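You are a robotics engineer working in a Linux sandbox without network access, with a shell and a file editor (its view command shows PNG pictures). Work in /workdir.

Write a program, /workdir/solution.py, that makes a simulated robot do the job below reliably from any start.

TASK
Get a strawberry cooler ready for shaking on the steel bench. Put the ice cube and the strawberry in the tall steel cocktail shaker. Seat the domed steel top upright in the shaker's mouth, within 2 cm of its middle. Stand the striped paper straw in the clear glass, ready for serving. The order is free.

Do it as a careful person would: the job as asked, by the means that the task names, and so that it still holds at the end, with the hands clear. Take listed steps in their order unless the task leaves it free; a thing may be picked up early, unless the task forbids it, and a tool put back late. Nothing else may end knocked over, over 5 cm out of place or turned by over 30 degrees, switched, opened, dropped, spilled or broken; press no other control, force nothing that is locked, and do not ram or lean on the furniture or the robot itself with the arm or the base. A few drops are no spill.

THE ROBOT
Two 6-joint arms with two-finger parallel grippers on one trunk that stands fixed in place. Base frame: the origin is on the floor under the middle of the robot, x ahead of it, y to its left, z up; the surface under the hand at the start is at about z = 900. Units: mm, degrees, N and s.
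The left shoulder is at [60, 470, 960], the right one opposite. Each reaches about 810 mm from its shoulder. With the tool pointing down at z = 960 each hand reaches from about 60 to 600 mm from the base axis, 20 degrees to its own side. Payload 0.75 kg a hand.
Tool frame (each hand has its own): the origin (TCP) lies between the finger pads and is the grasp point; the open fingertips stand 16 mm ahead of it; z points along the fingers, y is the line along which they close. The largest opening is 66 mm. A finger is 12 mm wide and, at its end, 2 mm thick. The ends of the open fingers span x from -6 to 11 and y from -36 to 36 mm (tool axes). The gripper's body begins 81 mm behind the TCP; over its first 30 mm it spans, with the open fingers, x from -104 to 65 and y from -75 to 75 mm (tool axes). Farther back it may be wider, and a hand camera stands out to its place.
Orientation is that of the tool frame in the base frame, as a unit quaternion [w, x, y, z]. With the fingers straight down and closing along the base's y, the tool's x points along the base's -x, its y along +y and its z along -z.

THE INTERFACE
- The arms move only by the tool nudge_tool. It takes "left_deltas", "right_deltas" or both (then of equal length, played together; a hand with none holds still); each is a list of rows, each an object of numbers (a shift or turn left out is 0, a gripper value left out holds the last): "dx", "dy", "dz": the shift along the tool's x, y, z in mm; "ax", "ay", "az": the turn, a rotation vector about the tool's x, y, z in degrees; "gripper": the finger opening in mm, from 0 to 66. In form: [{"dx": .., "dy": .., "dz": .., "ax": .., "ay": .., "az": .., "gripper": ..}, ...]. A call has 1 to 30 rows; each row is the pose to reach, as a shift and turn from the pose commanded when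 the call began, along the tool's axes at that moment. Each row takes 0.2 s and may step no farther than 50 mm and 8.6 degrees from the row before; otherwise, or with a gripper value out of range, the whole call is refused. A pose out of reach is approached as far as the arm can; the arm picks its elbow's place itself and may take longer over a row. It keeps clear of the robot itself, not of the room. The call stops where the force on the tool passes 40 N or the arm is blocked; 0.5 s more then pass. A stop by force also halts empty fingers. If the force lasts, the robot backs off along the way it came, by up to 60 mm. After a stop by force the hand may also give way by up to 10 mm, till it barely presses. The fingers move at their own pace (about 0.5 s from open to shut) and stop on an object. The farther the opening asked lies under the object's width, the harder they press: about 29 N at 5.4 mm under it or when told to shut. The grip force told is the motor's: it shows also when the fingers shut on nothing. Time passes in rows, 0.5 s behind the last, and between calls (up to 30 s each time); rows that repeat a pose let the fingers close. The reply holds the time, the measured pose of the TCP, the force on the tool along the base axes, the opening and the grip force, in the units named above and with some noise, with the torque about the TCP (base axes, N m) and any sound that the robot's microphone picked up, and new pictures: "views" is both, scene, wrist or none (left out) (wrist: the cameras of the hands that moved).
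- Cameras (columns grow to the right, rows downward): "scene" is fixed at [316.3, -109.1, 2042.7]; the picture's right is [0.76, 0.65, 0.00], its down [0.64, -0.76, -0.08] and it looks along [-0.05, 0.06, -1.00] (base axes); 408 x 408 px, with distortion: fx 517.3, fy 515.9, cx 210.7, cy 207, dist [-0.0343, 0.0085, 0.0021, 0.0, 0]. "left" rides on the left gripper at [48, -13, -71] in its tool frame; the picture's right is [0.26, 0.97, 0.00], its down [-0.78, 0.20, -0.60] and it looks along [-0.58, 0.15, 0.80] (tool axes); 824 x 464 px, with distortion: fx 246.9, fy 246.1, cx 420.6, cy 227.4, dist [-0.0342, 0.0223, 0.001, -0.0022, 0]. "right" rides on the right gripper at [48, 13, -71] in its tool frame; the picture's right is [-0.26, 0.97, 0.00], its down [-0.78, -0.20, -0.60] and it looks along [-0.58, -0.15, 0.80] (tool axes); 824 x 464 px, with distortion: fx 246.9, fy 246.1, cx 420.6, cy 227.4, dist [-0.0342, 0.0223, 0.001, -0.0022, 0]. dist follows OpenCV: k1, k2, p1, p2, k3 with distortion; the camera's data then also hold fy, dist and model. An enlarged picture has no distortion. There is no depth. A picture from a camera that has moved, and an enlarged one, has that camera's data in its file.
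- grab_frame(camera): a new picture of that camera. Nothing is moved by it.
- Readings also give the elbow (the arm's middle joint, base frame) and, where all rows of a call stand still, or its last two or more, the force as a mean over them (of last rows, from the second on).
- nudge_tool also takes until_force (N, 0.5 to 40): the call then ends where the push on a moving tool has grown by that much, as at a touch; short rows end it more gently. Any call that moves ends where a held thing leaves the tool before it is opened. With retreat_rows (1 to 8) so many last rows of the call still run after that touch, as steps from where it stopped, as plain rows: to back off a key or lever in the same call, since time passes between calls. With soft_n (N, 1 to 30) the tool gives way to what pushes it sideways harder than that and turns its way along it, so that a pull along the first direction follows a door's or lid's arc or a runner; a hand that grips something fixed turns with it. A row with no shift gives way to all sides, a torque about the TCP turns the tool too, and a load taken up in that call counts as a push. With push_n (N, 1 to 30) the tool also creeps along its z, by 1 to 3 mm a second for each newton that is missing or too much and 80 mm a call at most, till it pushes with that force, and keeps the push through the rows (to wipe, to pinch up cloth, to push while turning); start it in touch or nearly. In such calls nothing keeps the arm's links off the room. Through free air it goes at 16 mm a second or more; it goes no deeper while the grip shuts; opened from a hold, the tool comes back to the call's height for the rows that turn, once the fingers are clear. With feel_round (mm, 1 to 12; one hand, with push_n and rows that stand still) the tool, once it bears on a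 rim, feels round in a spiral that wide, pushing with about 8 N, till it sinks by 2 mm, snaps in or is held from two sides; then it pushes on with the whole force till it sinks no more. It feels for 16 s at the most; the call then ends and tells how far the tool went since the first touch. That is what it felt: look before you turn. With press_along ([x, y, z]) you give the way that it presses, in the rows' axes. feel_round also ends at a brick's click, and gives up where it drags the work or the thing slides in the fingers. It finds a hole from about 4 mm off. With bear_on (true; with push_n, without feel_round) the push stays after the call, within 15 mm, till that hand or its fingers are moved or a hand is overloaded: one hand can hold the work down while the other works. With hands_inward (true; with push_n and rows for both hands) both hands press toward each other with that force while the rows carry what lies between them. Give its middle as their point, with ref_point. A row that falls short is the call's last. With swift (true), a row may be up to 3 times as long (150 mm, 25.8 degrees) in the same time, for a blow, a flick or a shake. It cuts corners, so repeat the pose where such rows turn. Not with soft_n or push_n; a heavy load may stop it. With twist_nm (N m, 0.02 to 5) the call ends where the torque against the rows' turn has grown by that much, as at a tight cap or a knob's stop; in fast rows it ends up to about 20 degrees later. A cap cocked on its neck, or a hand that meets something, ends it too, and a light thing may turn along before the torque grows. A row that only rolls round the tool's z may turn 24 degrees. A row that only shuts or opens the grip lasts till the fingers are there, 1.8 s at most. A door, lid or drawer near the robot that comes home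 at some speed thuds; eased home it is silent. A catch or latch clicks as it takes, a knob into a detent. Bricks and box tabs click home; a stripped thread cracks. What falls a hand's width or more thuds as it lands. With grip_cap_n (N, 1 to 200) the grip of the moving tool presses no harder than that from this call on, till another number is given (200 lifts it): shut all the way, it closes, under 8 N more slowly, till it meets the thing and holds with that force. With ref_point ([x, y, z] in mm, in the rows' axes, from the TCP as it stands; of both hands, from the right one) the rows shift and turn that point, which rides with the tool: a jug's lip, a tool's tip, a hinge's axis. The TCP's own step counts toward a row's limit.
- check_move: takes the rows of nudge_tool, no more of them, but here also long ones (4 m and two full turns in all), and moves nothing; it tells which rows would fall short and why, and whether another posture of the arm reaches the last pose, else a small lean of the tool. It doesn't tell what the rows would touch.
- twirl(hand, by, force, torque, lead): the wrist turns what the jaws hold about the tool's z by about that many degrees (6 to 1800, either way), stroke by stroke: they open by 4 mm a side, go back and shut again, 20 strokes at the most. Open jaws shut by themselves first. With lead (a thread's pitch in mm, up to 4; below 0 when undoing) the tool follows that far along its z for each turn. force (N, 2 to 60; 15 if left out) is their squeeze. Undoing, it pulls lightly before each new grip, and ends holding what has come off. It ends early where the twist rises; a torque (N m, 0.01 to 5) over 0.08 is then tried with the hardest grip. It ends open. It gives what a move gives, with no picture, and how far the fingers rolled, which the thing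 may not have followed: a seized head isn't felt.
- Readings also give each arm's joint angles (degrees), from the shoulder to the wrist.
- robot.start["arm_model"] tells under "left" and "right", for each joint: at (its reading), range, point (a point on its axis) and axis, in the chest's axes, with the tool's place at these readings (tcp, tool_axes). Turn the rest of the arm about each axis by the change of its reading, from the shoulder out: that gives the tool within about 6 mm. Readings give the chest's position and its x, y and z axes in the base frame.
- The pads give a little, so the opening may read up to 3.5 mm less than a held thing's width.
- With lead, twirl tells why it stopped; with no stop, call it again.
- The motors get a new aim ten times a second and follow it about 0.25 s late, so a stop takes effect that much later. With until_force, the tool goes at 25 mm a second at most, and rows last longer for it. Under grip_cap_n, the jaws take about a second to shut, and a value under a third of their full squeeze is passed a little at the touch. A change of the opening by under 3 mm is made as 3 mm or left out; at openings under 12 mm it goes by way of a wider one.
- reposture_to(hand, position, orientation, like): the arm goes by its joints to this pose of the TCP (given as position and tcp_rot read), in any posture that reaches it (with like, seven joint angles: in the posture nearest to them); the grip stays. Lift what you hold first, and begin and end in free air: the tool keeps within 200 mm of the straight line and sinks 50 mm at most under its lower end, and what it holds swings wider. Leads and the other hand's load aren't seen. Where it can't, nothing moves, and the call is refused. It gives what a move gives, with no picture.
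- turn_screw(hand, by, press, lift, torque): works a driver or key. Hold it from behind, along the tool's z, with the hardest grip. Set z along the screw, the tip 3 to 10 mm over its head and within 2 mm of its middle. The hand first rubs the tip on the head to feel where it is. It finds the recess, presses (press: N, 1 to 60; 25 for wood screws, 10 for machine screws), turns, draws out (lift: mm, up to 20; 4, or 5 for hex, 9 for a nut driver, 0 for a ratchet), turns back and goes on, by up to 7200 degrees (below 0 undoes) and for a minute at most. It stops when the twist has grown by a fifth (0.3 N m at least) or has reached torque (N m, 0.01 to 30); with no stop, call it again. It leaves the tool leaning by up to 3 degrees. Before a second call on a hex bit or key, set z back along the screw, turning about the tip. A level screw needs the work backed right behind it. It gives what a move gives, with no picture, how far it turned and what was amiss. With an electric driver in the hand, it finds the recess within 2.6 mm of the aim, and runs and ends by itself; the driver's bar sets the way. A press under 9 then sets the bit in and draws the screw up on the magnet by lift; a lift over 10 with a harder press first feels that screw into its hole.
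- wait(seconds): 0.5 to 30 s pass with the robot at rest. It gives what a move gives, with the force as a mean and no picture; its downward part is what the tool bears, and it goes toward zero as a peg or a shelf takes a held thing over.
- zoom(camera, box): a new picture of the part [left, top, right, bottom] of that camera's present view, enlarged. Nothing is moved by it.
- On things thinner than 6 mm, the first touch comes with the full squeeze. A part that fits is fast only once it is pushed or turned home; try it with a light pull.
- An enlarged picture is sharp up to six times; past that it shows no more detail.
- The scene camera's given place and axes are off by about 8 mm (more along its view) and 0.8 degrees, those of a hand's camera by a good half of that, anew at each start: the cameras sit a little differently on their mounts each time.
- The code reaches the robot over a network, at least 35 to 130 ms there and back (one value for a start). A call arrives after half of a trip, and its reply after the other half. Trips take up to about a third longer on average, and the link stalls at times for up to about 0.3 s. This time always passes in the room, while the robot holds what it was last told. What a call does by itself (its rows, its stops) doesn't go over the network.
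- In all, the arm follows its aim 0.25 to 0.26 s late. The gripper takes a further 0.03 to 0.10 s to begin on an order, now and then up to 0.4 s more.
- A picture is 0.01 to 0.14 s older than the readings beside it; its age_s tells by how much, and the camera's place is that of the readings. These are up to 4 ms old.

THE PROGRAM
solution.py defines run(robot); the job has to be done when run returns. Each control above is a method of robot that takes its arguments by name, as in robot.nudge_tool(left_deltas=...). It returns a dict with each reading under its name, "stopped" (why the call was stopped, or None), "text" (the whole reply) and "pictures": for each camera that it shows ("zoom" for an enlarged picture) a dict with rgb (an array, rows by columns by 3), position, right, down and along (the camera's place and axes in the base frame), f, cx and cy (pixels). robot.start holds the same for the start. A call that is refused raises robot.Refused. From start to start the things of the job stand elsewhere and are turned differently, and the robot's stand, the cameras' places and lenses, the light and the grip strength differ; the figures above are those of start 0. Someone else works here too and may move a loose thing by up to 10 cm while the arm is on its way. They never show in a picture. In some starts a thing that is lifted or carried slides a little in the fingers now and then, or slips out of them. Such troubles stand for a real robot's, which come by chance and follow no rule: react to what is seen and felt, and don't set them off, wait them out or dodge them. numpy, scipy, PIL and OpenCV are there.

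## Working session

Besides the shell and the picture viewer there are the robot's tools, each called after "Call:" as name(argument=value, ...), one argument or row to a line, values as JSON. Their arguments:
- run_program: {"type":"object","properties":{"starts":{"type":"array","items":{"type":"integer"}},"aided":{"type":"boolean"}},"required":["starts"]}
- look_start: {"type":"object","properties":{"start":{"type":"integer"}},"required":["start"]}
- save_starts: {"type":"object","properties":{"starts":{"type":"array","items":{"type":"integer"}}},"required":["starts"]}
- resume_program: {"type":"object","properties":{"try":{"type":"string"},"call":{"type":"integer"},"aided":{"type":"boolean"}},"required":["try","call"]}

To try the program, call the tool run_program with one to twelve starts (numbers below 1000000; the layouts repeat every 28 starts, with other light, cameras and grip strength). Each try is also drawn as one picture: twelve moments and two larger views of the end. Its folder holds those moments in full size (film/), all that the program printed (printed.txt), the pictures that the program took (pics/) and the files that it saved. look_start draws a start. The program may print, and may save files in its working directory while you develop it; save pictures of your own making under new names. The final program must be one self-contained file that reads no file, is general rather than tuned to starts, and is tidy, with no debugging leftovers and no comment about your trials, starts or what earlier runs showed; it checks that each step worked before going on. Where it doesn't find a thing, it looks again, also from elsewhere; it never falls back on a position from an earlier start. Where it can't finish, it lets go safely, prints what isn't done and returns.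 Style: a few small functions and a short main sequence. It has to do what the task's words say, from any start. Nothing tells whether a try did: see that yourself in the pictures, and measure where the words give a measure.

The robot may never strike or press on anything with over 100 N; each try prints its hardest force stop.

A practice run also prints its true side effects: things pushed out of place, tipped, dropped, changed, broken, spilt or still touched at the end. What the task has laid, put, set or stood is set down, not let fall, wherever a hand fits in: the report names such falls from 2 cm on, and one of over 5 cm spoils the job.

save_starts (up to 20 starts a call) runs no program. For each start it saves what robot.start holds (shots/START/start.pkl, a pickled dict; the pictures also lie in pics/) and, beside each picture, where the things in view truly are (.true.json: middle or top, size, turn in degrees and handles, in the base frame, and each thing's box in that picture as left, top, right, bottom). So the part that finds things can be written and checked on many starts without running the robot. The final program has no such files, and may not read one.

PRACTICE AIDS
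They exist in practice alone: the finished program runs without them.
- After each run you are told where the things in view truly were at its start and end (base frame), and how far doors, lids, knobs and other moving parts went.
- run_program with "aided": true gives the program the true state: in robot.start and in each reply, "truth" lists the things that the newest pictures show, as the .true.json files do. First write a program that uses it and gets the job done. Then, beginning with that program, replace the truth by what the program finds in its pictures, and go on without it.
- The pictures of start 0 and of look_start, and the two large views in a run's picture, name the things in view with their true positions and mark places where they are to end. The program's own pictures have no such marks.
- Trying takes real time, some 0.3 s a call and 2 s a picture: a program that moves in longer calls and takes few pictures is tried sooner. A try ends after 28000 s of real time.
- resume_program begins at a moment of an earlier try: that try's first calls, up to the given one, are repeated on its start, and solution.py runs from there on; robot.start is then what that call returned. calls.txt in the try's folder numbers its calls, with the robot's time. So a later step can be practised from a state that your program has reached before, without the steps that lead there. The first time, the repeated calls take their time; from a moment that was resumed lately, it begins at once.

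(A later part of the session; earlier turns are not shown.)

```bash
cd /workdir; cat > dev/sheet.py <<'E'
import json,pickle,sys,numpy as np,cv2
for k,rng in enumerate([range(0,12),range(12,24),range(24,36)]):
    ims=[]
    for s in rng:
        d=pickle.load(open(f'shots/{s}/start.pkl','rb'))
        im=d['pictures']['scene']['rgb'].copy()
        cv2.putText(im,str(s),(5,20),0,0.7,(255,255,0),2)
        ims.append(im)
    sh=np.vstack([np.hstack(ims[i:i+4]) for i in range(0,12,4)])
    cv2.imwrite(f'dev/sheet{k}.png',sh[...,::-1])
E
python3 dev/sheet.py
cat > dev/plan.py <<'E'
import json,pickle,numpy as np
names=['ice cube','cocktail shaker','hulled strawberry','shaker top','paper straw','water glass']
for s in range(40):
    T={}
    for c in ['scene','left','right']:
        for x in json.load(open(f'shots/{s}/pics/000_{c}.true.json'))['things']:
            if 'centre' in x: T[x['name']]=x
    d=pickle.load(open(f'shots/{s}/start.pkl','rb'))
    print(s,' '.join(f"{n.split()[-1]}{[int(v) for v in T[n]['centre'][:2]]}" if n in T else f'{n}:NONE' for n in names), T['paper straw']['yaw'], [T[n]['size'] for n in names if n in T and s in (0,30)], T.get('microwave door',{}).get('handles'),T.get('mini oven door',{}).get('handles'))
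E
python3 dev/plan.py
```

```text
0 cube[451, -231] shaker[448, -79] strawberry[287, -161] top[321, -303] straw[332, 4] glass[439, 130] -93.0 [[24.0, 24.0, 24.0], [84.0, 82.0, 142.0], [31.0, 31.0, 32.0], [86.0, 84.0, 93.0], [8.0, 8.0, 200.0], [76.0, 76.0, 98.0]] [[515.0, 146.0, 1051.0]] [[548.0, -330.0, 1138.0]]
1 cube[345, -280] shaker[435, -88] strawberry[305, -108] top[447, -336] straw[319, -4] water glass:NONE -93.0 [] [[501.0, 139.0, 1051.0]] [[535.0, -337.0, 1138.0]]
2 cube[285, -88] shaker[433, -48] strawberry[294, 3] top[332, -215] straw[300, 43] glass[409, 125] -87.0 [] [[466.0, 203.0, 1051.0]] [[550.0, -266.0, 1138.0]]
3 cube[313, -134] shaker[428, -79] strawberry[325, -76] top[378, -226] straw[333, 35] glass[436, 111] -88.0 [] [[504.0, 191.0, 1051.0]] [[575.0, -281.0, 1138.0]]
4 cube[348, -112] shaker[483, -66] strawberry[397, -72] top[416, -236] straw[348, 45] glass[425, 178] -85.0 [] [[511.0, 209.0, 1051.0]] [[605.0, -258.0, 1138.0]]
5 cube[264, -289] shaker[437, -84] strawberry[304, -79] top[316, -198] straw[321, 10] glass[385, 127] -92.0 [] [[501.0, 156.0, 1051.0]] [[544.0, -319.0, 1138.0]]
6 cube[393, -133] shaker[474, -89] strawberry[335, -110] top[463, -260] straw[326, 27] glass[422, 185] -85.0 [] [[488.0, 193.0, 1051.0]] [[586.0, -274.0, 1138.0]]
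7 cube[457, -216] shaker[619, -139] strawberry[493, -142] top[606, -266] straw[508, 1] water glass:NONE -93.0 [] None None
8 cube[434, -204] shaker[518, -133] strawberry[423, -135] top[465, -365] straw[414, 17] water glass:NONE -95.0 [] [[601.0, 154.0, 1051.0]] [[620.0, -323.0, 1138.0]]
9 cube[308, -213] shaker[489, -112] strawberry[408, -205] top[398, -318] straw[368, 2] glass[502, 143] -96.0 [] [[558.0, 134.0, 1051.0]] [[567.0, -343.0, 1138.0]]
10 cube[327, -143] shaker[433, -130] strawberry[287, -62] top[331, -285] straw[312, 51] glass[358, 193] -89.0 [] [[483.0, 206.0, 1051.0]] [[552.0, -266.0, 1138.0]]
11 cube[404, 15] shaker[505, 1] strawberry[453, -103] top[405, -211] straw[349, 60] glass[371, 129] -84.0 [] [[507.0, 229.0, 1051.0]] [[616.0, -235.0, 1138.0]]
12 cube[289, -159] shaker[361, -56] strawberry[286, -58] top[335, -336] straw[289, 21] glass[366, 150] -89.0 [] [[462.0, 175.0, 1051.0]] [[526.0, -298.0, 1138.0]]
13 cube[333, -18] shaker[509, -82] strawberry[341, -164] top[474, -223] straw[377, 55] glass[442, 156] -91.0 [] [[554.0, 204.0, 1051.0]] [[605.0, -271.0, 1138.0]]
14 cube[389, -231] shaker[418, -54] strawberry[311, -54] top[476, -331] straw[334, 53] glass[388, 115] -89.0 [] [[507.0, 206.0, 1051.0]] [[570.0, -267.0, 1138.0]]
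15 cube[474, -166] shaker[500, -78] strawberry[412, -75] top[380, -217] straw[383, 17] glass[444, 127] -93.0 [] [[565.0, 160.0, 1051.0]] [[601.0, -315.0, 1138.0]]
16 cube[281, -225] shaker[372, -196] strawberry[295, -100] top[304, -329] straw[329, -50] water glass:NONE -96.0 [] [[518.0, 82.0, 1051.0]] [[527.0, -394.0, 1138.0]]
17 cube[450, -252] shaker[508, -4] strawberry[426, -20] top[523, -254] straw[357, 51] glass[437, 164] -85.0 [] [[519.0, 216.0, 1051.0]] [[616.0, -250.0, 1138.0]]
18 cube[363, -318] shaker[542, -103] strawberry[469, -82] top[470, -216] straw[412, 1] water glass:NONE -96.0 [] [[602.0, 133.0, 1051.0]] [[608.0, -344.0, 1138.0]]
19 cube[368, -211] shaker[519, -182] strawberry[433, -165] top[485, -344] straw[418, -29] water glass:NONE -97.0 [] None [[609.0, -377.0, 1138.0]]
20 cube[343, -250] shaker[467, -44] strawberry[349, -153] top[472, -253] straw[366, 49] glass[496, 175] -90.0 [] [[541.0, 200.0, 1051.0]] [[599.0, -273.0, 1138.0]]
21 cube[421, -250] shaker[408, -109] strawberry[274, -202] top[370, -385] straw[317, 2] glass[380, 110] -91.0 [] [[496.0, 148.0, 1051.0]] [[542.0, -327.0, 1138.0]]
22 cube[503, -298] shaker[602, -129] strawberry[443, -169] top[609, -360] straw[489, 16] water glass:NONE -93.0 [] None None
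23 cube[472, -241] shaker[581, -8] strawberry[500, 99] top[538, -152] straw[475, 56] water glass:NONE -90.0 [] [[651.0, 206.0, 1051.0]] None
24 cube[311, -44] shaker[492, -26] strawberry[317, -149] top[503, -169] straw[343, 43] glass[351, 163] -86.0 [] [[508.0, 206.0, 1051.0]] [[596.0, -263.0, 1138.0]]
25 cube[291, -40] shaker[408, -63] strawberry[327, -93] top[477, -210] straw[315, 78] glass[359, 201] -84.0 [] [[474.0, 247.0, 1051.0]] [[580.0, -218.0, 1138.0]]
26 cube[460, -53] shaker[542, -109] strawberry[442, -104] top[475, -297] straw[405, -10] water glass:NONE -96.0 [] [[595.0, 122.0, 1051.0]] [[603.0, -355.0, 1138.0]]
27 cube[380, -279] shaker[404, -56] strawberry[294, -63] top[464, -291] straw[322, 17] glass[396, 147] -89.0 [] [[495.0, 170.0, 1051.0]] [[560.0, -302.0, 1138.0]]
28 cube[451, -231] shaker[448, -79] strawberry[287, -161] top[321, -303] straw[332, 4] glass[439, 130] -93.0 [] [[515.0, 146.0, 1051.0]] [[548.0, -330.0, 1138.0]]
29 cube[345, -280] shaker[435, -88] strawberry[305, -108] top[447, -336] straw[319, -3] water glass:NONE -93.0 [] [[501.0, 139.0, 1051.0]] [[535.0, -337.0, 1138.0]]
30 cube[285, -88] shaker[433, -48] strawberry[294, 3] top[332, -215] straw[300, 43] glass[409, 125] -87.0 [[24.0, 24.0, 24.0], [84.0, 82.0, 142.0], [31.0, 31.0, 32.0], [86.0, 84.0, 93.0], [8.0, 8.0, 200.0], [76.0, 76.0, 98.0]] [[466.0, 203.0, 1051.0]] [[550.0, -266.0, 1138.0]]
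31 cube[313, -134] shaker[428, -79] strawberry[325, -76] top[378, -226] straw[333, 35] glass[436, 111] -88.0 [] [[504.0, 191.0, 1051.0]] [[575.0, -281.0, 1138.0]]
32 cube[348, -112] shaker[483, -66] strawberry[397, -72] top[416, -236] straw[348, 45] glass[425, 178] -85.0 [] [[511.0, 209.0, 1051.0]] [[605.0, -258.0, 1138.0]]
33 cube[264, -289] shaker[437, -84] strawberry[304, -79] top[316, -198] straw[321, 10] glass[385, 127] -92.0 [] [[501.0, 156.0, 1051.0]] [[544.0, -319.0, 1138.0]]
34 cube[393, -133] shaker[474, -89] strawberry[335, -110] top[463, -260] straw[326, 27] glass[422, 185] -85.0 [] [[488.0, 193.0, 1051.0]] [[586.0, -274.0, 1138.0]]
35 cube[457, -216] shaker[619, -139] strawberry[493, -142] top[606, -266] straw[508, 1] water glass:NONE -93.0 [] None None
36 cube[434, -204] shaker[518, -133] strawberry[423, -135] top[465, -365] straw[414, 17] water glass:NONE -95.0 [] [[601.0, 154.0, 1051.0]] [[620.0, -322.0, 1138.0]]
37 cube[308, -213] shaker[489, -112] strawberry[408, -205] top[398, -318] straw[368, 2] glass[502, 143] -96.0 [] [[558.0, 134.0, 1051.0]] [[567.0, -343.0, 1138.0]]
38 cube[327, -143] shaker[433, -130] strawberry[287, -62] top[331, -285] straw[312, 51] glass[358, 193] -89.0 [] [[483.0, 206.0, 1051.0]] [[552.0, -266.0, 1138.0]]
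39 cube[404, 15] shaker[505, 1] strawberry[453, -103] top[405, -211] straw[349, 60] glass[371, 129] -84.0 [] [[507.0, 229.0, 1051.0]] [[616.0, -235.0, 1138.0]]
```

View /workdir/dev/sheet0.png

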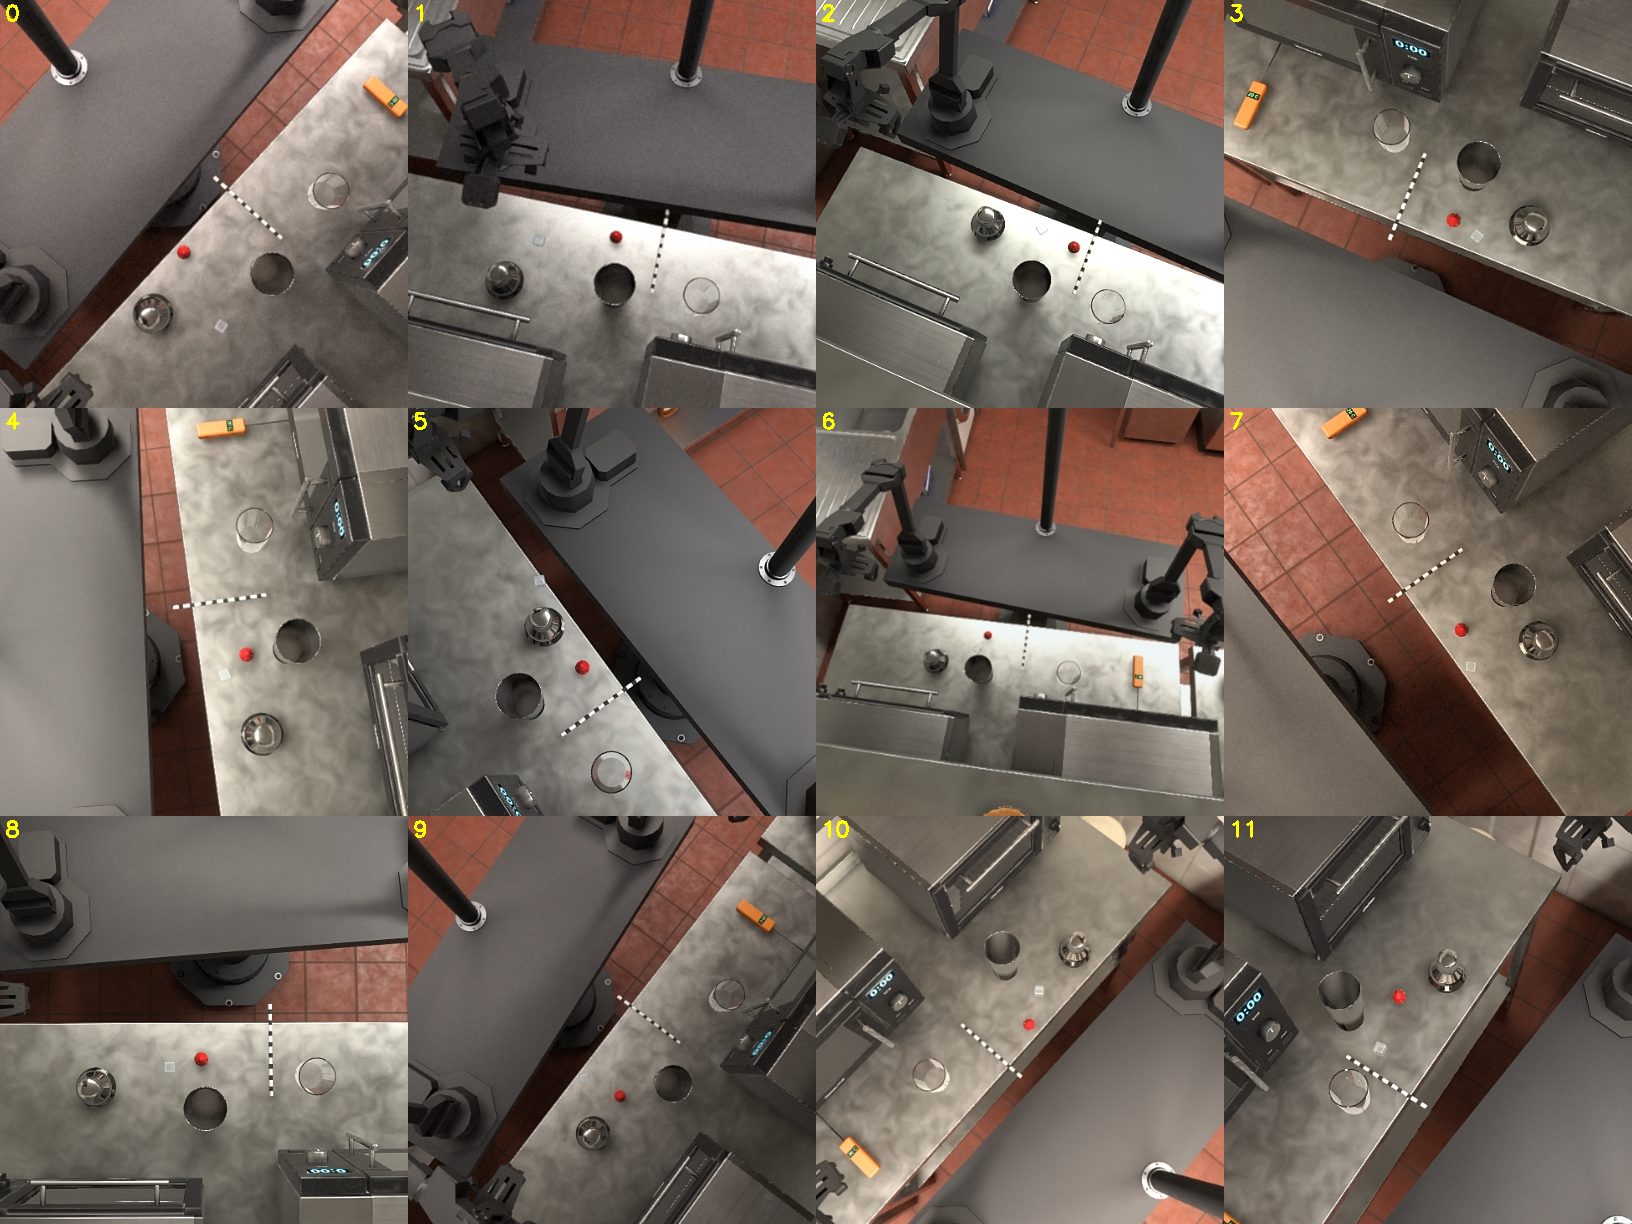

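View /workdir/dev/sheet1.png

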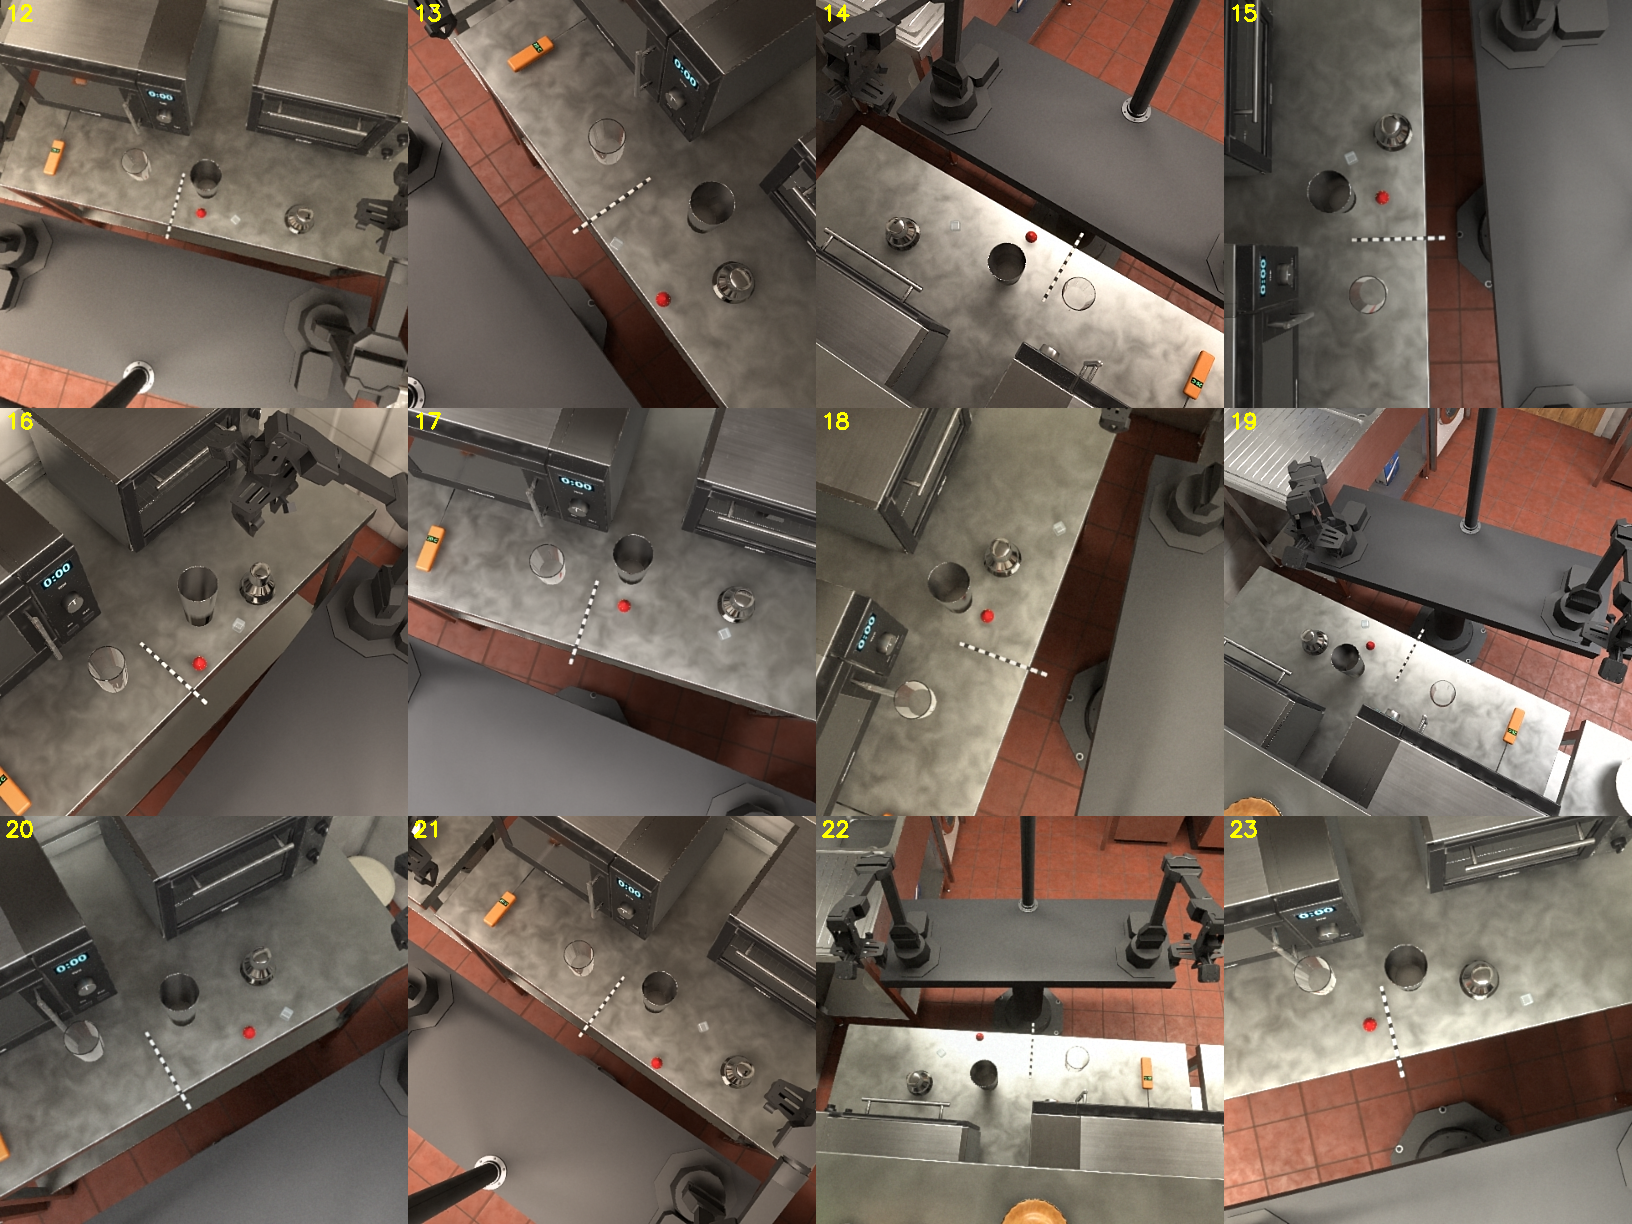

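```bash
cd /workdir; cat > dev/lib0.py <<'E'
import numpy as np, cv2, pickle
from scipy.spatial.transform import Rotation as Rot
LOG=[]
def rec(tag,r):
    LOG.append((tag,r)); return r
def dump():
    pickle.dump(LOG,open('log.pkl','wb'))
def pose(r,h):
    q=r[h+'_tcp_rot']
    return np.array(r[h+'_position'],float),Rot.from_quat([q[1],q[2],q[3],q[0]]).as_matrix()
def project(c,P):
    P=np.atleast_2d(P)-c['position']
    z=P@c['along']; x=P@c['right']/z; y=P@c['down']/z
    k1,k2,p1,p2,_=c.get('dist',np.zeros(5))
    r2=x*x+y*y; g=1+k1*r2+k2*r2*r2
    xd=x*g+2*p1*x*y+p2*(r2+2*x*x); yd=y*g+p1*(r2+2*y*y)+2*p2*x*y
    return np.c_[c['f']*xd+c['cx'],c.get('fy',c['f'])*yd+c['cy']]
def tool(az,lean,roll=0):
    down=np.array([[-1.,0,0],[0,1,0],[0,0,-1]])
    return Rot.from_euler('z',az,degrees=True).as_matrix()@Rot.from_euler('y',-lean,degrees=True).as_matrix()@down@Rot.from_euler('z',roll,degrees=True).as_matrix()
class Arm:
    def __init__(s,robot,h):
        s.robot=robot; s.h=h; s.r=robot.start; s.p,s.R=pose(s.r,h)
    def go(s,p,R=None,grip=None,step=30,tag='',hold=1,**kw):
        p=np.array(p,float); R=s.R if R is None else R
        d=s.R.T@(p-s.p); w=Rot.from_matrix(s.R.T@R).as_rotvec(degrees=True)
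        n=int(max(1,np.ceil(np.linalg.norm(d)/step),np.ceil(np.linalg.norm(w)/7)))
        rows=[]
        for i in list(range(1,n+1))+[n]*hold:
            row=dict(zip(['dx','dy','dz','ax','ay','az'],map(float,np.r_[d,w]*i/n)))
            if grip is not None: row['gripper']=grip
            rows.append(row)
        s.r=rec(tag,s.robot.nudge_tool(**{s.h+'_deltas':rows},**kw))
        s.p,s.R=p,R
        s.r['cmd']=(p,R)
        mp,mR=pose(s.r,s.h)
        print(tag,'cmd',p.round(1),'err',(mp-p).round(1),Rot.from_matrix(mR@R.T).as_rotvec(degrees=True).round(2),'F',s.r[s.h+'_ft_force'],'w',s.r[s.h+'_grip_width'],s.r[s.h+'_finger_force'],s.r['stopped'],s.r[s.h+'_joint angles'])
        return s.r
def things(r):
    t=r['truth']
    return t
E
cat > dev/e1.py <<'E'
def run(robot):
    import os,sys
    print(os.getcwd(),sys.version,os.listdir('.'))
    s=rec('start',robot.start)
    print(type(s['truth']),s['truth'] if not isinstance(s['truth'],dict) else list(s['truth']))
    tr=s['truth']
    if isinstance(tr,dict): tr=tr['things']
    T={t['name']:t for t in tr if 'centre' in t}
    c=s['pictures']['scene']
    for n in ['ice cube','cocktail shaker','hulled strawberry','shaker top','paper straw','water glass']:
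        u,v=project(c,T[n]['centre'])[0]
        h=34 if n!='paper straw' else 60
        r=rec('zoom '+n,robot.zoom(camera='scene',box=[int(u-h),int(v-h),int(u+h),int(v+h)]))
        print({k:(x if k!='rgb' else x.shape) for k,x in r['pictures']['zoom'].items()})
    print(r['text'],list(r))
    r=rec('zoomall',robot.zoom(camera='scene',box=[0,0,408,408]))
    print({k:(x if k!='rgb' else x.shape) for k,x in r['pictures']['zoom'].items()})
    a=Arm(robot,'right')
    r=a.go([330,-230,1150],tool(40,0),tag='a',views='both')
    print(r['text'],list(r),r['truth'])
    a.go([330,-150,1150],tool(45,0),tag='b',views='wrist')
    a.go([330,-150,1100],tool(45,20),tag='c',views='wrist')
    a.go([280,-180,1020],tool(45,30),tag='d',views='wrist')
    a.go([280,-180,1020],tool(45,30),tag='d2',views='wrist',grip=24,hold=3)
    a.go([280,-180,1020],tool(45,30),tag='d3',views='wrist',grip=0,hold=3)
    a.go([330,-150,1200],tool(45,45),tag='e',views='wrist',grip=66)
    print(robot.check_move(right_deltas=[dict(dz=500)]))
    dump()
E
cat dev/lib0.py dev/e1.py > solution.py
```

```text
(no output)
```

Call:
run_program(
  starts=[0],
  aided=true,
)

```text
start 0: the program ran to its end; ended at 14 s after 15 calls; force stops 0; side effects: none; picture: runs/003_start0/film.png
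truly, at the start (base frame, mm): ice cube middle [451.0, -231.0, 912.0], turned -171.0 degrees; cocktail shaker middle [448.0, -79.0, 971.0], turned 126.0 degrees; hulled strawberry middle [287.0, -161.0, 916.0], turned 33.0 degrees; shaker top middle [321.0, -303.0, 946.0], turned 89.0 degrees; paper straw middle [332.0, 4.0, 904.0], turned -93.0 degrees; water glass top [439.0, 130.0, 912.0], turned 150.0 degrees; probe thermometer middle [467.0, 393.0, 909.0], turned -93.0 degrees; mini oven temperature dial middle [566.0, -555.0, 1093.0], turned to 0.0 degrees (shut 0.0, open 270.0); mini oven timer dial middle [566.0, -555.0, 994.0], turned to 0.0 degrees (shut 0.0, open 270.0); mini oven door middle [591.0, -336.0, 1044.0], turned to -0.0 degrees (shut 0.0, open 88.0); microwave door middle [576.0, 303.0, 1051.0], turned to 0.0 degrees (shut 0.0, open 100.0); soup bowl middle [433.0, 795.0, 926.0], turned -92.0 degrees; water glass middle [439.0, 130.0, 949.0], turned 150.0 degrees
truly, at the end (base frame, mm): ice cube middle [451.0, -231.0, 912.0], turned -171.0 degrees; cocktail shaker middle [448.0, -79.0, 971.0], turned 126.0 degrees; hulled strawberry middle [287.0, -161.0, 916.0], turned 33.0 degrees; shaker top middle [321.0, -303.0, 946.0], turned 89.0 degrees; paper straw middle [332.0, 4.0, 904.0], turned -93.0 degrees; water glass top [439.0, 130.0, 912.0], turned 150.0 degrees; probe thermometer middle [467.0, 393.0, 909.0], turned -93.0 degrees; microwave time dial middle [538.0, 60.0, 1057.0], turned to 0.0 degrees (shut 0.0, open 330.0); microwave door middle [576.0, 303.0, 1051.0], turned to 0.0 degrees (shut 0.0, open 100.0); mini oven door middle [591.0, -336.0, 1044.0], turned to -0.0 degrees (shut 0.0, open 88.0); microwave start button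 middle [545.0, 38.0, 950.0], slid to -0.0 (shut 0.0, open 2.0); water glass middle [439.0, 130.0, 949.0], turned 150.0 degrees; microwave stop button middle [548.0, 82.0, 950.0], slid to -0.0 (shut 0.0, open 2.0); soup bowl middle [433.0, 795.0, 926.0], turned -92.0 degrees
truly, parts that move: mini oven temperature dial turns from 0 (shut) to 270 (open) degrees: 0 at the start, 0 to 0 on the way, 0 at the end; mini oven timer dial turns from 0 (shut) to 270 (open) degrees: 0 at the start, 0 to 0 on the way, 0 at the end; mini oven door turns from 0 (shut) to 88 (open) degrees: -0 at the start, -0 to -0 on the way, -0 at the end; microwave door turns from 0 (shut) to 100 (open) degrees: 0 at the start, 0 to 0 on the way, 0 at the end; microwave time dial turns from 0 (shut) to 330 (open) degrees: 0 at the start, 0 to 0 on the way, 0 at the end; microwave start button slides from 0 (shut) to 2 (open) mm: -0 at the start, -0 to -0 on the way, -0 at the end; microwave stop button slides from 0 (shut) to 2 (open) mm: -0 at the start, -0 to -0 on the way, -0 at the end
, 'right hand would fall short': 'row 1 (row 1: joint 2 at its end (1 is at the shoulder); short by 39.0 mm and 0.0 degrees; no clear posture reaches the last pose from here)', 'truth': [{'name': 'ice cube', 'centre': [451.0, -231.0, 912.0], 'size': [24.0, 24.0, 24.0], 'yaw': -171.0, 'tilt': 0, 'foot_top_z': [900.0, 924.0]}, {'name': 'cocktail shaker', 'centre': [448.0, -79.0, 971.0], 'size': [84.0, 82.0, 142.0], 'yaw': 126.0, 'tilt': 0, 'foot_top_z': [900.0, 1042.0]}, {'name': 'hulled strawberry', 'centre': [287.0, -161.0, 916.0], 'size': [31.0, 31.0, 32.0], 'yaw': 33.0, 'tilt': 0, 'foot_top_z': [900.0, 932.0]}, {'name': 'shaker top', 'centre': [321.0, -303.0, 946.0], 'size': [86.0, 84.0, 93.0], 'yaw': 89.0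, 'tilt': 0, 'foot_top_z': [900.0, 993.0], 'handles': [[321.0, -303.0, 977.0]]}, {'name': 'paper straw', 'centre': [332.0, 4.0, 904.0], 'size': [8.0, 8.0, 200.0], 'yaw': -93.0, 'tilt': 90, 'foot_top_z': [900.0, 908.0]}, {'name': 'water glass', 'top': [439.0, 130.0, 912.0], 'size': [42.0, 42.0], 'yaw': 150.0}, {'name': 'probe thermometer', 'centre': [467.0, 393.0, 909.0], 'size': [34.0, 220.0, 18.0], 'yaw': -93.0, 'tilt': 0, 'foot_top_z': [900.0, 918.0]}, {'name': 'microwave time dial', 'centre': [538.0, 60.0, 1057.0], 'handles': [[535.0, 60.0, 1057.0]], 'moves': 'turns', 'axis': [1.0, -0.05, 0.0], 'pivot': [549.0, 60.0, 1057.0], 'now': 0.0, 'shut_open': [0.0, 330.0]}, {'name': 'microwave door', 'centre': [576.0, 303.0, 1051.0], 'handles': [[515.0, 146.0, 1051.0]], 'moves': 'turns', 'axis': [0.0, 0.0, -1.0], 'pivot': [571.0, 491.0, 1045.0], 'now': 0.0, 'shut_open': [0.0, 100.0]}, {'name': 'mini oven door', 'centre': [591.0, -336.0, 1044.0], 'handles': [[548.0, -330.0, 1138.0]], 'moves': 'turns', 'axis': [-0.05, -1.0, 0.0], 'pivot': [589.0, -375.0, 922.0], 'now': -0.0, 'shut_open': [0.0, 88.0]}, {'name': 'microwave start button', 'centre': [545.0, 38.0, 950.0], 'handles': [[544.0, 38.0, 950.0]], 'moves': 'slides', 'axis': [1.0, -0.05, 0.0], 'now': -0.0, 'shut_open': [0.0, 2.0]}, {'name': 'water glass', 'centre': [439.0, 130.0, 949.0], 'size': [76.0, 76.0, 98.0], 'yaw': 150.0, 'tilt': 0, 'foot_top_z': [900.0, 998.0]}, {'name': 'microwave stop button', 'centre': [548.0, 82.0, 950.0], 'handles': [[546.0, 82.0, 950.0]], 'moves': 'slides', 'axis': [1.0, -0.05, 0.0], 'now': -0.0, 'shut_open': [0.0, 2.0]}, {'name': 'soup bowl', 'centre': [433.0, 795.0, 926.0], 'size': [190.0, 190.0, 53.0], 'yaw': -92.0, 'tilt': 0, 'foot_top_z': [900.0, 953.0]}], 'pictures': {}}
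```

```bash
cd /workdir; ls runs/003_start0 runs/003_start0/*/ | head -90; cut -c1-700 runs/003_start0/printed.txt | grep -v "^{'stopped" | head -90; cat runs/003_start0/calls.txt | cut -c1-150
```

```text
runs/003_start0:
calls.txt
film
film.png
log.pkl
pics
printed.txt
solution.py

runs/003_start0/film/:
00_0s.png
01_0s.png
02_3s.png
03_3s.png
04_3s.png
05_3s.png
06_10s.png
07_10s.png
08_10s.png
09_10s.png
10_14s.png
11_14s.png

runs/003_start0/pics/:
000_left.json
000_left.png
000_right.json
000_right.png
000_scene.json
000_scene.png
001_zoom.json
001_zoom.png
002_zoom.json
002_zoom.png
003_zoom.json
003_zoom.png
004_zoom.json
004_zoom.png
005_zoom.json
005_zoom.png
006_zoom.json
006_zoom.png
007_zoom.json
007_zoom.png
008_right.json
008_right.png
008_scene.json
008_scene.png
009_right.json
009_right.png
010_right.json
010_right.png
011_right.json
011_right.png
012_right.json
012_right.png
014_right.json
014_right.png
015_right.json
015_right.png
/workdir/runs/003_start0 3.13.15 (main, Aug  5 2026, 12:25:43) [GCC 15.3.0] ['.link', 'solution.py', 'printed.txt', 'pics']
<class 'list'> [{'name': 'ice cube', 'centre': [451.0, -231.0, 912.0], 'size': [24.0, 24.0, 24.0], 'yaw': -171.0, 'tilt': 0, 'foot_top_z': [900.0, 924.0]}, {'name': 'cocktail shaker', 'centre': [448.0, -79.0, 971.0], 'size': [84.0, 82.0, 142.0], 'yaw': 126.0, 'tilt': 0, 'foot_top_z': [900.0, 1042.0]}, {'name': 'hulled strawberry', 'centre': [287.0, -161.0, 916.0], 'size': [31.0, 31.0, 32.0], 'yaw': 33.0, 'tilt': 0, 'foot_top_z': [900.0, 932.0]}, {'name': 'shaker top', 'centre': [321.0, -303.0, 946.0], 'size': [86.0, 84.0, 93.0], 'yaw': 89.0, 'tilt': 0, 'foot_top_z': [900.0, 993.0], 'handles': [[321.0, -303.0, 977.0]]}, {'name': 'paper straw', 'centre': [332.0, 4.0, 904.0], 'size': [8.0, 8.0,
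{'position': array([ 316.3, -109.1, 2042.7]), 'right': array([0.7627, 0.6468, 0.    ]), 'down': array([ 0.6449, -0.7605, -0.0751]), 'along': array([-0.0486,  0.0573, -0.9972]), 'f': 3087.3, 'cx': 142.3, 'cy': -526.8, 'age_s': 0.111, 'rgb': (408, 408, 3)}
{'position': array([ 316.3, -109.1, 2042.7]), 'right': array([0.7627, 0.6468, 0.    ]), 'down': array([ 0.6449, -0.7605, -0.0751]), 'along': array([-0.0486,  0.0573, -0.9972]), 'f': 3091.2, 'cx': -138.9, 'cy': -209.6, 'age_s': 0.111, 'rgb': (408, 408, 3)}
{'position': array([ 316.3, -109.1, 2042.7]), 'right': array([0.7627, 0.6468, 0.    ]), 'down': array([ 0.6449, -0.7605, -0.0751]), 'along': array([-0.0486,  0.0573, -0.9972]), 'f': 3094.9, 'cx': 363.8, 'cy': -83.9, 'age_s': 0.134, 'rgb': (408, 408, 3)}
{'position': array([ 316.3, -109.1, 2042.7]), 'right': array([0.7627, 0.6468, 0.    ]), 'down': array([ 0.6449, -0.7605, -0.0751]), 'along': array([-0.0486,  0.0573, -0.9972]), 'f': 3083.6, 'cx': 554.7, 'cy': -454.1, 'age_s': 0.124, 'rgb': (408, 408, 3)}
{'position': array([ 316.3, -109.1, 2042.7]), 'right': array([0.7627, 0.6468, 0.    ]), 'down': array([ 0.6449, -0.7605, -0.0751]), 'along': array([-0.0486,  0.0573, -0.9972]), 'f': 1752.2, 'cx': 73.9, 'cy': 190.5, 'age_s': 0.115, 'rgb': (408, 408, 3)}
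{'position': array([ 316.3, -109.1, 2042.7]), 'right': array([0.7627, 0.6468, 0.    ]), 'down': array([ 0.6449, -0.7605, -0.0751]), 'along': array([-0.0486,  0.0573, -0.9972]), 'f': 3083.6, 'cx': -491.1, 'cy': 264.4, 'age_s': 0.115, 'rgb': (408, 408, 3)}
5.96 times; it has an f, cx and cy of its own ['stopped', 'text', '5.96 times; it has an f, cx and cy of its own', 'truth', 'pictures']
{'position': array([ 316.3, -109.1, 2042.7]), 'right': array([0.7627, 0.6468, 0.    ]), 'down': array([ 0.6449, -0.7605, -0.0751]), 'along': array([-0.0486,  0.0573, -0.9972]), 'f': 510.5, 'cx': 210.7, 'cy': 207.6, 'age_s': 0.115, 'rgb': (408, 408, 3)}
a cmd [ 330. -230. 1150.] err [-1.  -2.5 -1.4] [-0.43 -0.16 -0.12] F [-11.1, -10.7, -13.5] w 66.0 0.0 None [41.7, 2.8, 0.0, 69.4, -0.4, 108.0, 1.6]
time: 3.3
left_position: [299.9, 469.7, 1157.0]
left_tcp_rot: [-0.006, -0.001, 1.0, 0.001]
left_ft_force: [-1.2, -0.6, -1.2]
left_wrist_torque: [0.03, 0.02, 0.0]
left_grip_width: 66.0
left_finger_force: 0.0
left_joint angles: [0.2, -19.3, 0.0, 91.0, -0.1, 108.9, 0.1]
left_elbow: [16.9, 470.1, 1262.9]
right_position: [329.0, -232.5, 1148.6]
right_tcp_rot: [0.0, -0.341, 0.94, -0.004]
right_ft_force: [-11.1, -10.7, -13.5]
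right_wrist_torque: [0.27, -0.3, -0.02]
right_grip_width: 66.0
right_finger_force: 0.0
right_joint angles: [41.7, 2.8, 0.0, 69.4, -0.4, 108.0, 1.6]
right_elbow: [115.1, -421.0, 1257.0]
right joints allow a turn about the tool's z of: [170.0, -170.0]
chest position: [-0.1, 0.1, 960.0]
chest axes: [[1.0, 0.0, 0.0], [0.0, 1.0, 0.0], [0.0, 0.0, 1.0]] ['stopped', 'text', 'time', 'left_position', 'left_tcp_rot', 'left_ft_force', 'left_wrist_torque', 'left_grip_width', 'left_finger_force', 'left_joint angles', 'left_elbow', 'right_position', 'right_tcp_rot', 'right_ft_force', 'right_wrist_torque', 'right_grip_width', 'right_finger_force', 'right_joint angles', 'right_elbow', "right joints allow a turn about the tool's z of", 'chest position', 'chest axes', 'truth', 'pictures', 'cmd'] [{'name': 'ice cube', 'centre': [451.0, -231.0, 912.0], 'size': [24.0, 24.0, 24.0], 'yaw': -171.0, 'tilt': 0, 'foot_top_z': [900.0, 924.0]}, {'name': 'cocktail shaker', 'centre': [448.0, -79.0, 971
b cmd [ 330. -150. 1150.] err [ 1.   0.4 -1.4] [-0.47 -0.07  0.03] F [-11.4, -16.0, -15.7] w 66.0 0.0 None [50.0, 17.2, 0.0, 49.4, -0.4, 113.8, 4.8]
c cmd [ 330. -150. 1100.] err [  2.9   3.1 -11.7] [-1.68  0.87  0.03] F [11.7, 12.7, 8.1] w 66.0 0.1 None [50.9, 0.4, 0.0, 86.0, -2.4, 75.6, 5.8]
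d cmd [ 280. -180. 1020.] err [ 2.5  1.9 -5.9] [-1.32  0.6   0.16] F [8.4, 11.1, 3.4] w 66.0 0.0 None [55.7, -14.5, 0.0, 119.2, -7.4, 47.5, 14.1]
d2 cmd [ 280. -180. 1020.] err [ 2.6  2.2 -5.6] [-1.27  0.26 -0.01] F [6.5, 8.8, 0.0] w 24.3 0.0 None [55.9, -14.6, 0.0, 119.2, -7.9, 47.3, 14.5]
d3 cmd [ 280. -180. 1020.] err [ 2.6  2.2 -5.6] [-1.27  0.26 -0.01] F [7.0, 10.1, 0.4] w 0.0 20.7 None [55.9, -14.6, 0.0, 119.2, -7.9, 47.3, 14.5]
e cmd [ 330. -150. 1200.] err [-3.7  0.3 -2.5] [-0.57 -0.08  0.34] F [-8.4, -8.2, -12.1] w 65.8 0.0 None [53.0, -13.7, 0.0, 89.4, -6.7, 60.2, 8.5]
1 0.1 s zoom
2 0.2 s zoom
3 0.3 s zoom
4 0.4 s zoom
5 0.5 s zoom
6 0.6 s zoom
7 0.7 s zoom
8 3.3 s nudge_tool
9 4.8 s nudge_tool
10 6.2 s nudge_tool
11 8.0 s nudge_tool
12 9.6 s nudge_tool
13 11.3 s nudge_tool
14 13.6 s nudge_tool
15 13.7 s check_move
```

View /workdir/runs/003_start0/film.png

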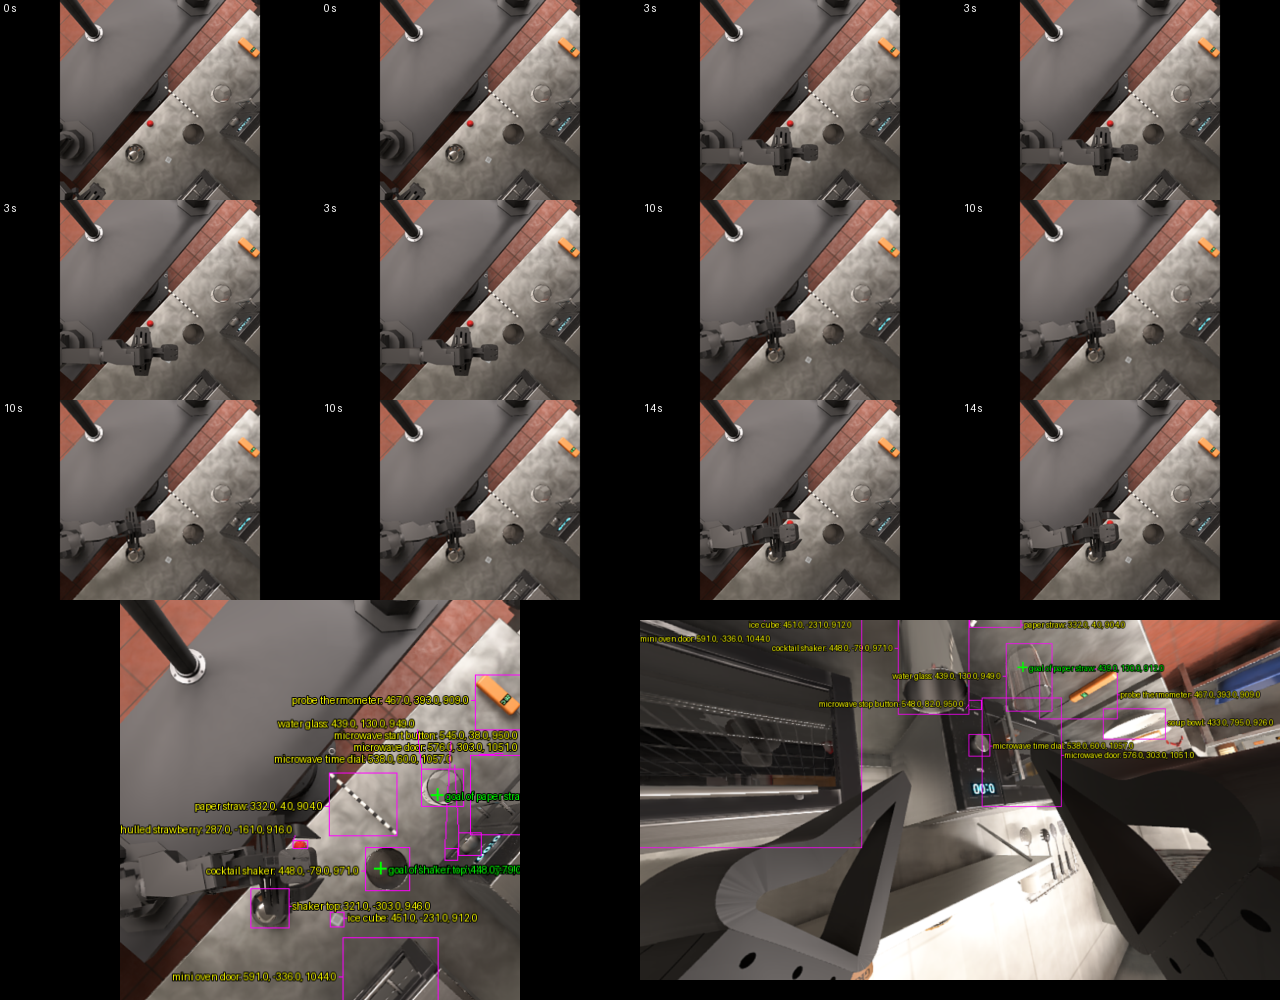

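```bash
cd /workdir; cat > dev/mont.py <<'E'
import sys,cv2,numpy as np
# usage: mont.py out cols scale files...
out,cols,scale=sys.argv[1],int(sys.argv[2]),float(sys.argv[3])
ims=[]
for f in sys.argv[4:]:
    im=cv2.imread(f); im=cv2.resize(im,None,fx=scale,fy=scale,interpolation=cv2.INTER_AREA if scale<1 else cv2.INTER_CUBIC)
    cv2.putText(im,'/'.join(f.split('/')[-3::2])[:-4],(3,14),0,0.45,(0,255,255),1); ims.append(im)
H=max(i.shape[0] for i in ims);W=max(i.shape[1] for i in ims)
ims=[cv2.copyMakeBorder(i,0,H-i.shape[0],0,W-i.shape[1],0) for i in ims]
while len(ims)%cols: ims.append(np.zeros_like(ims[0]))
cv2.imwrite(out,np.vstack([np.hstack(ims[i:i+cols]) for i in range(0,len(ims),cols)]))
E
P=runs/003_start0/pics; python3 dev/mont.py dev/a.png 3 1 $P/00[1-6]_zoom.png; python3 dev/mont.py dev/b.png 2 1 $P/008_right.png $P/009_right.png $P/010_right.png $P/011_right.png $P/012_right.png $P/014_right.png
```

```text
(no output)
```

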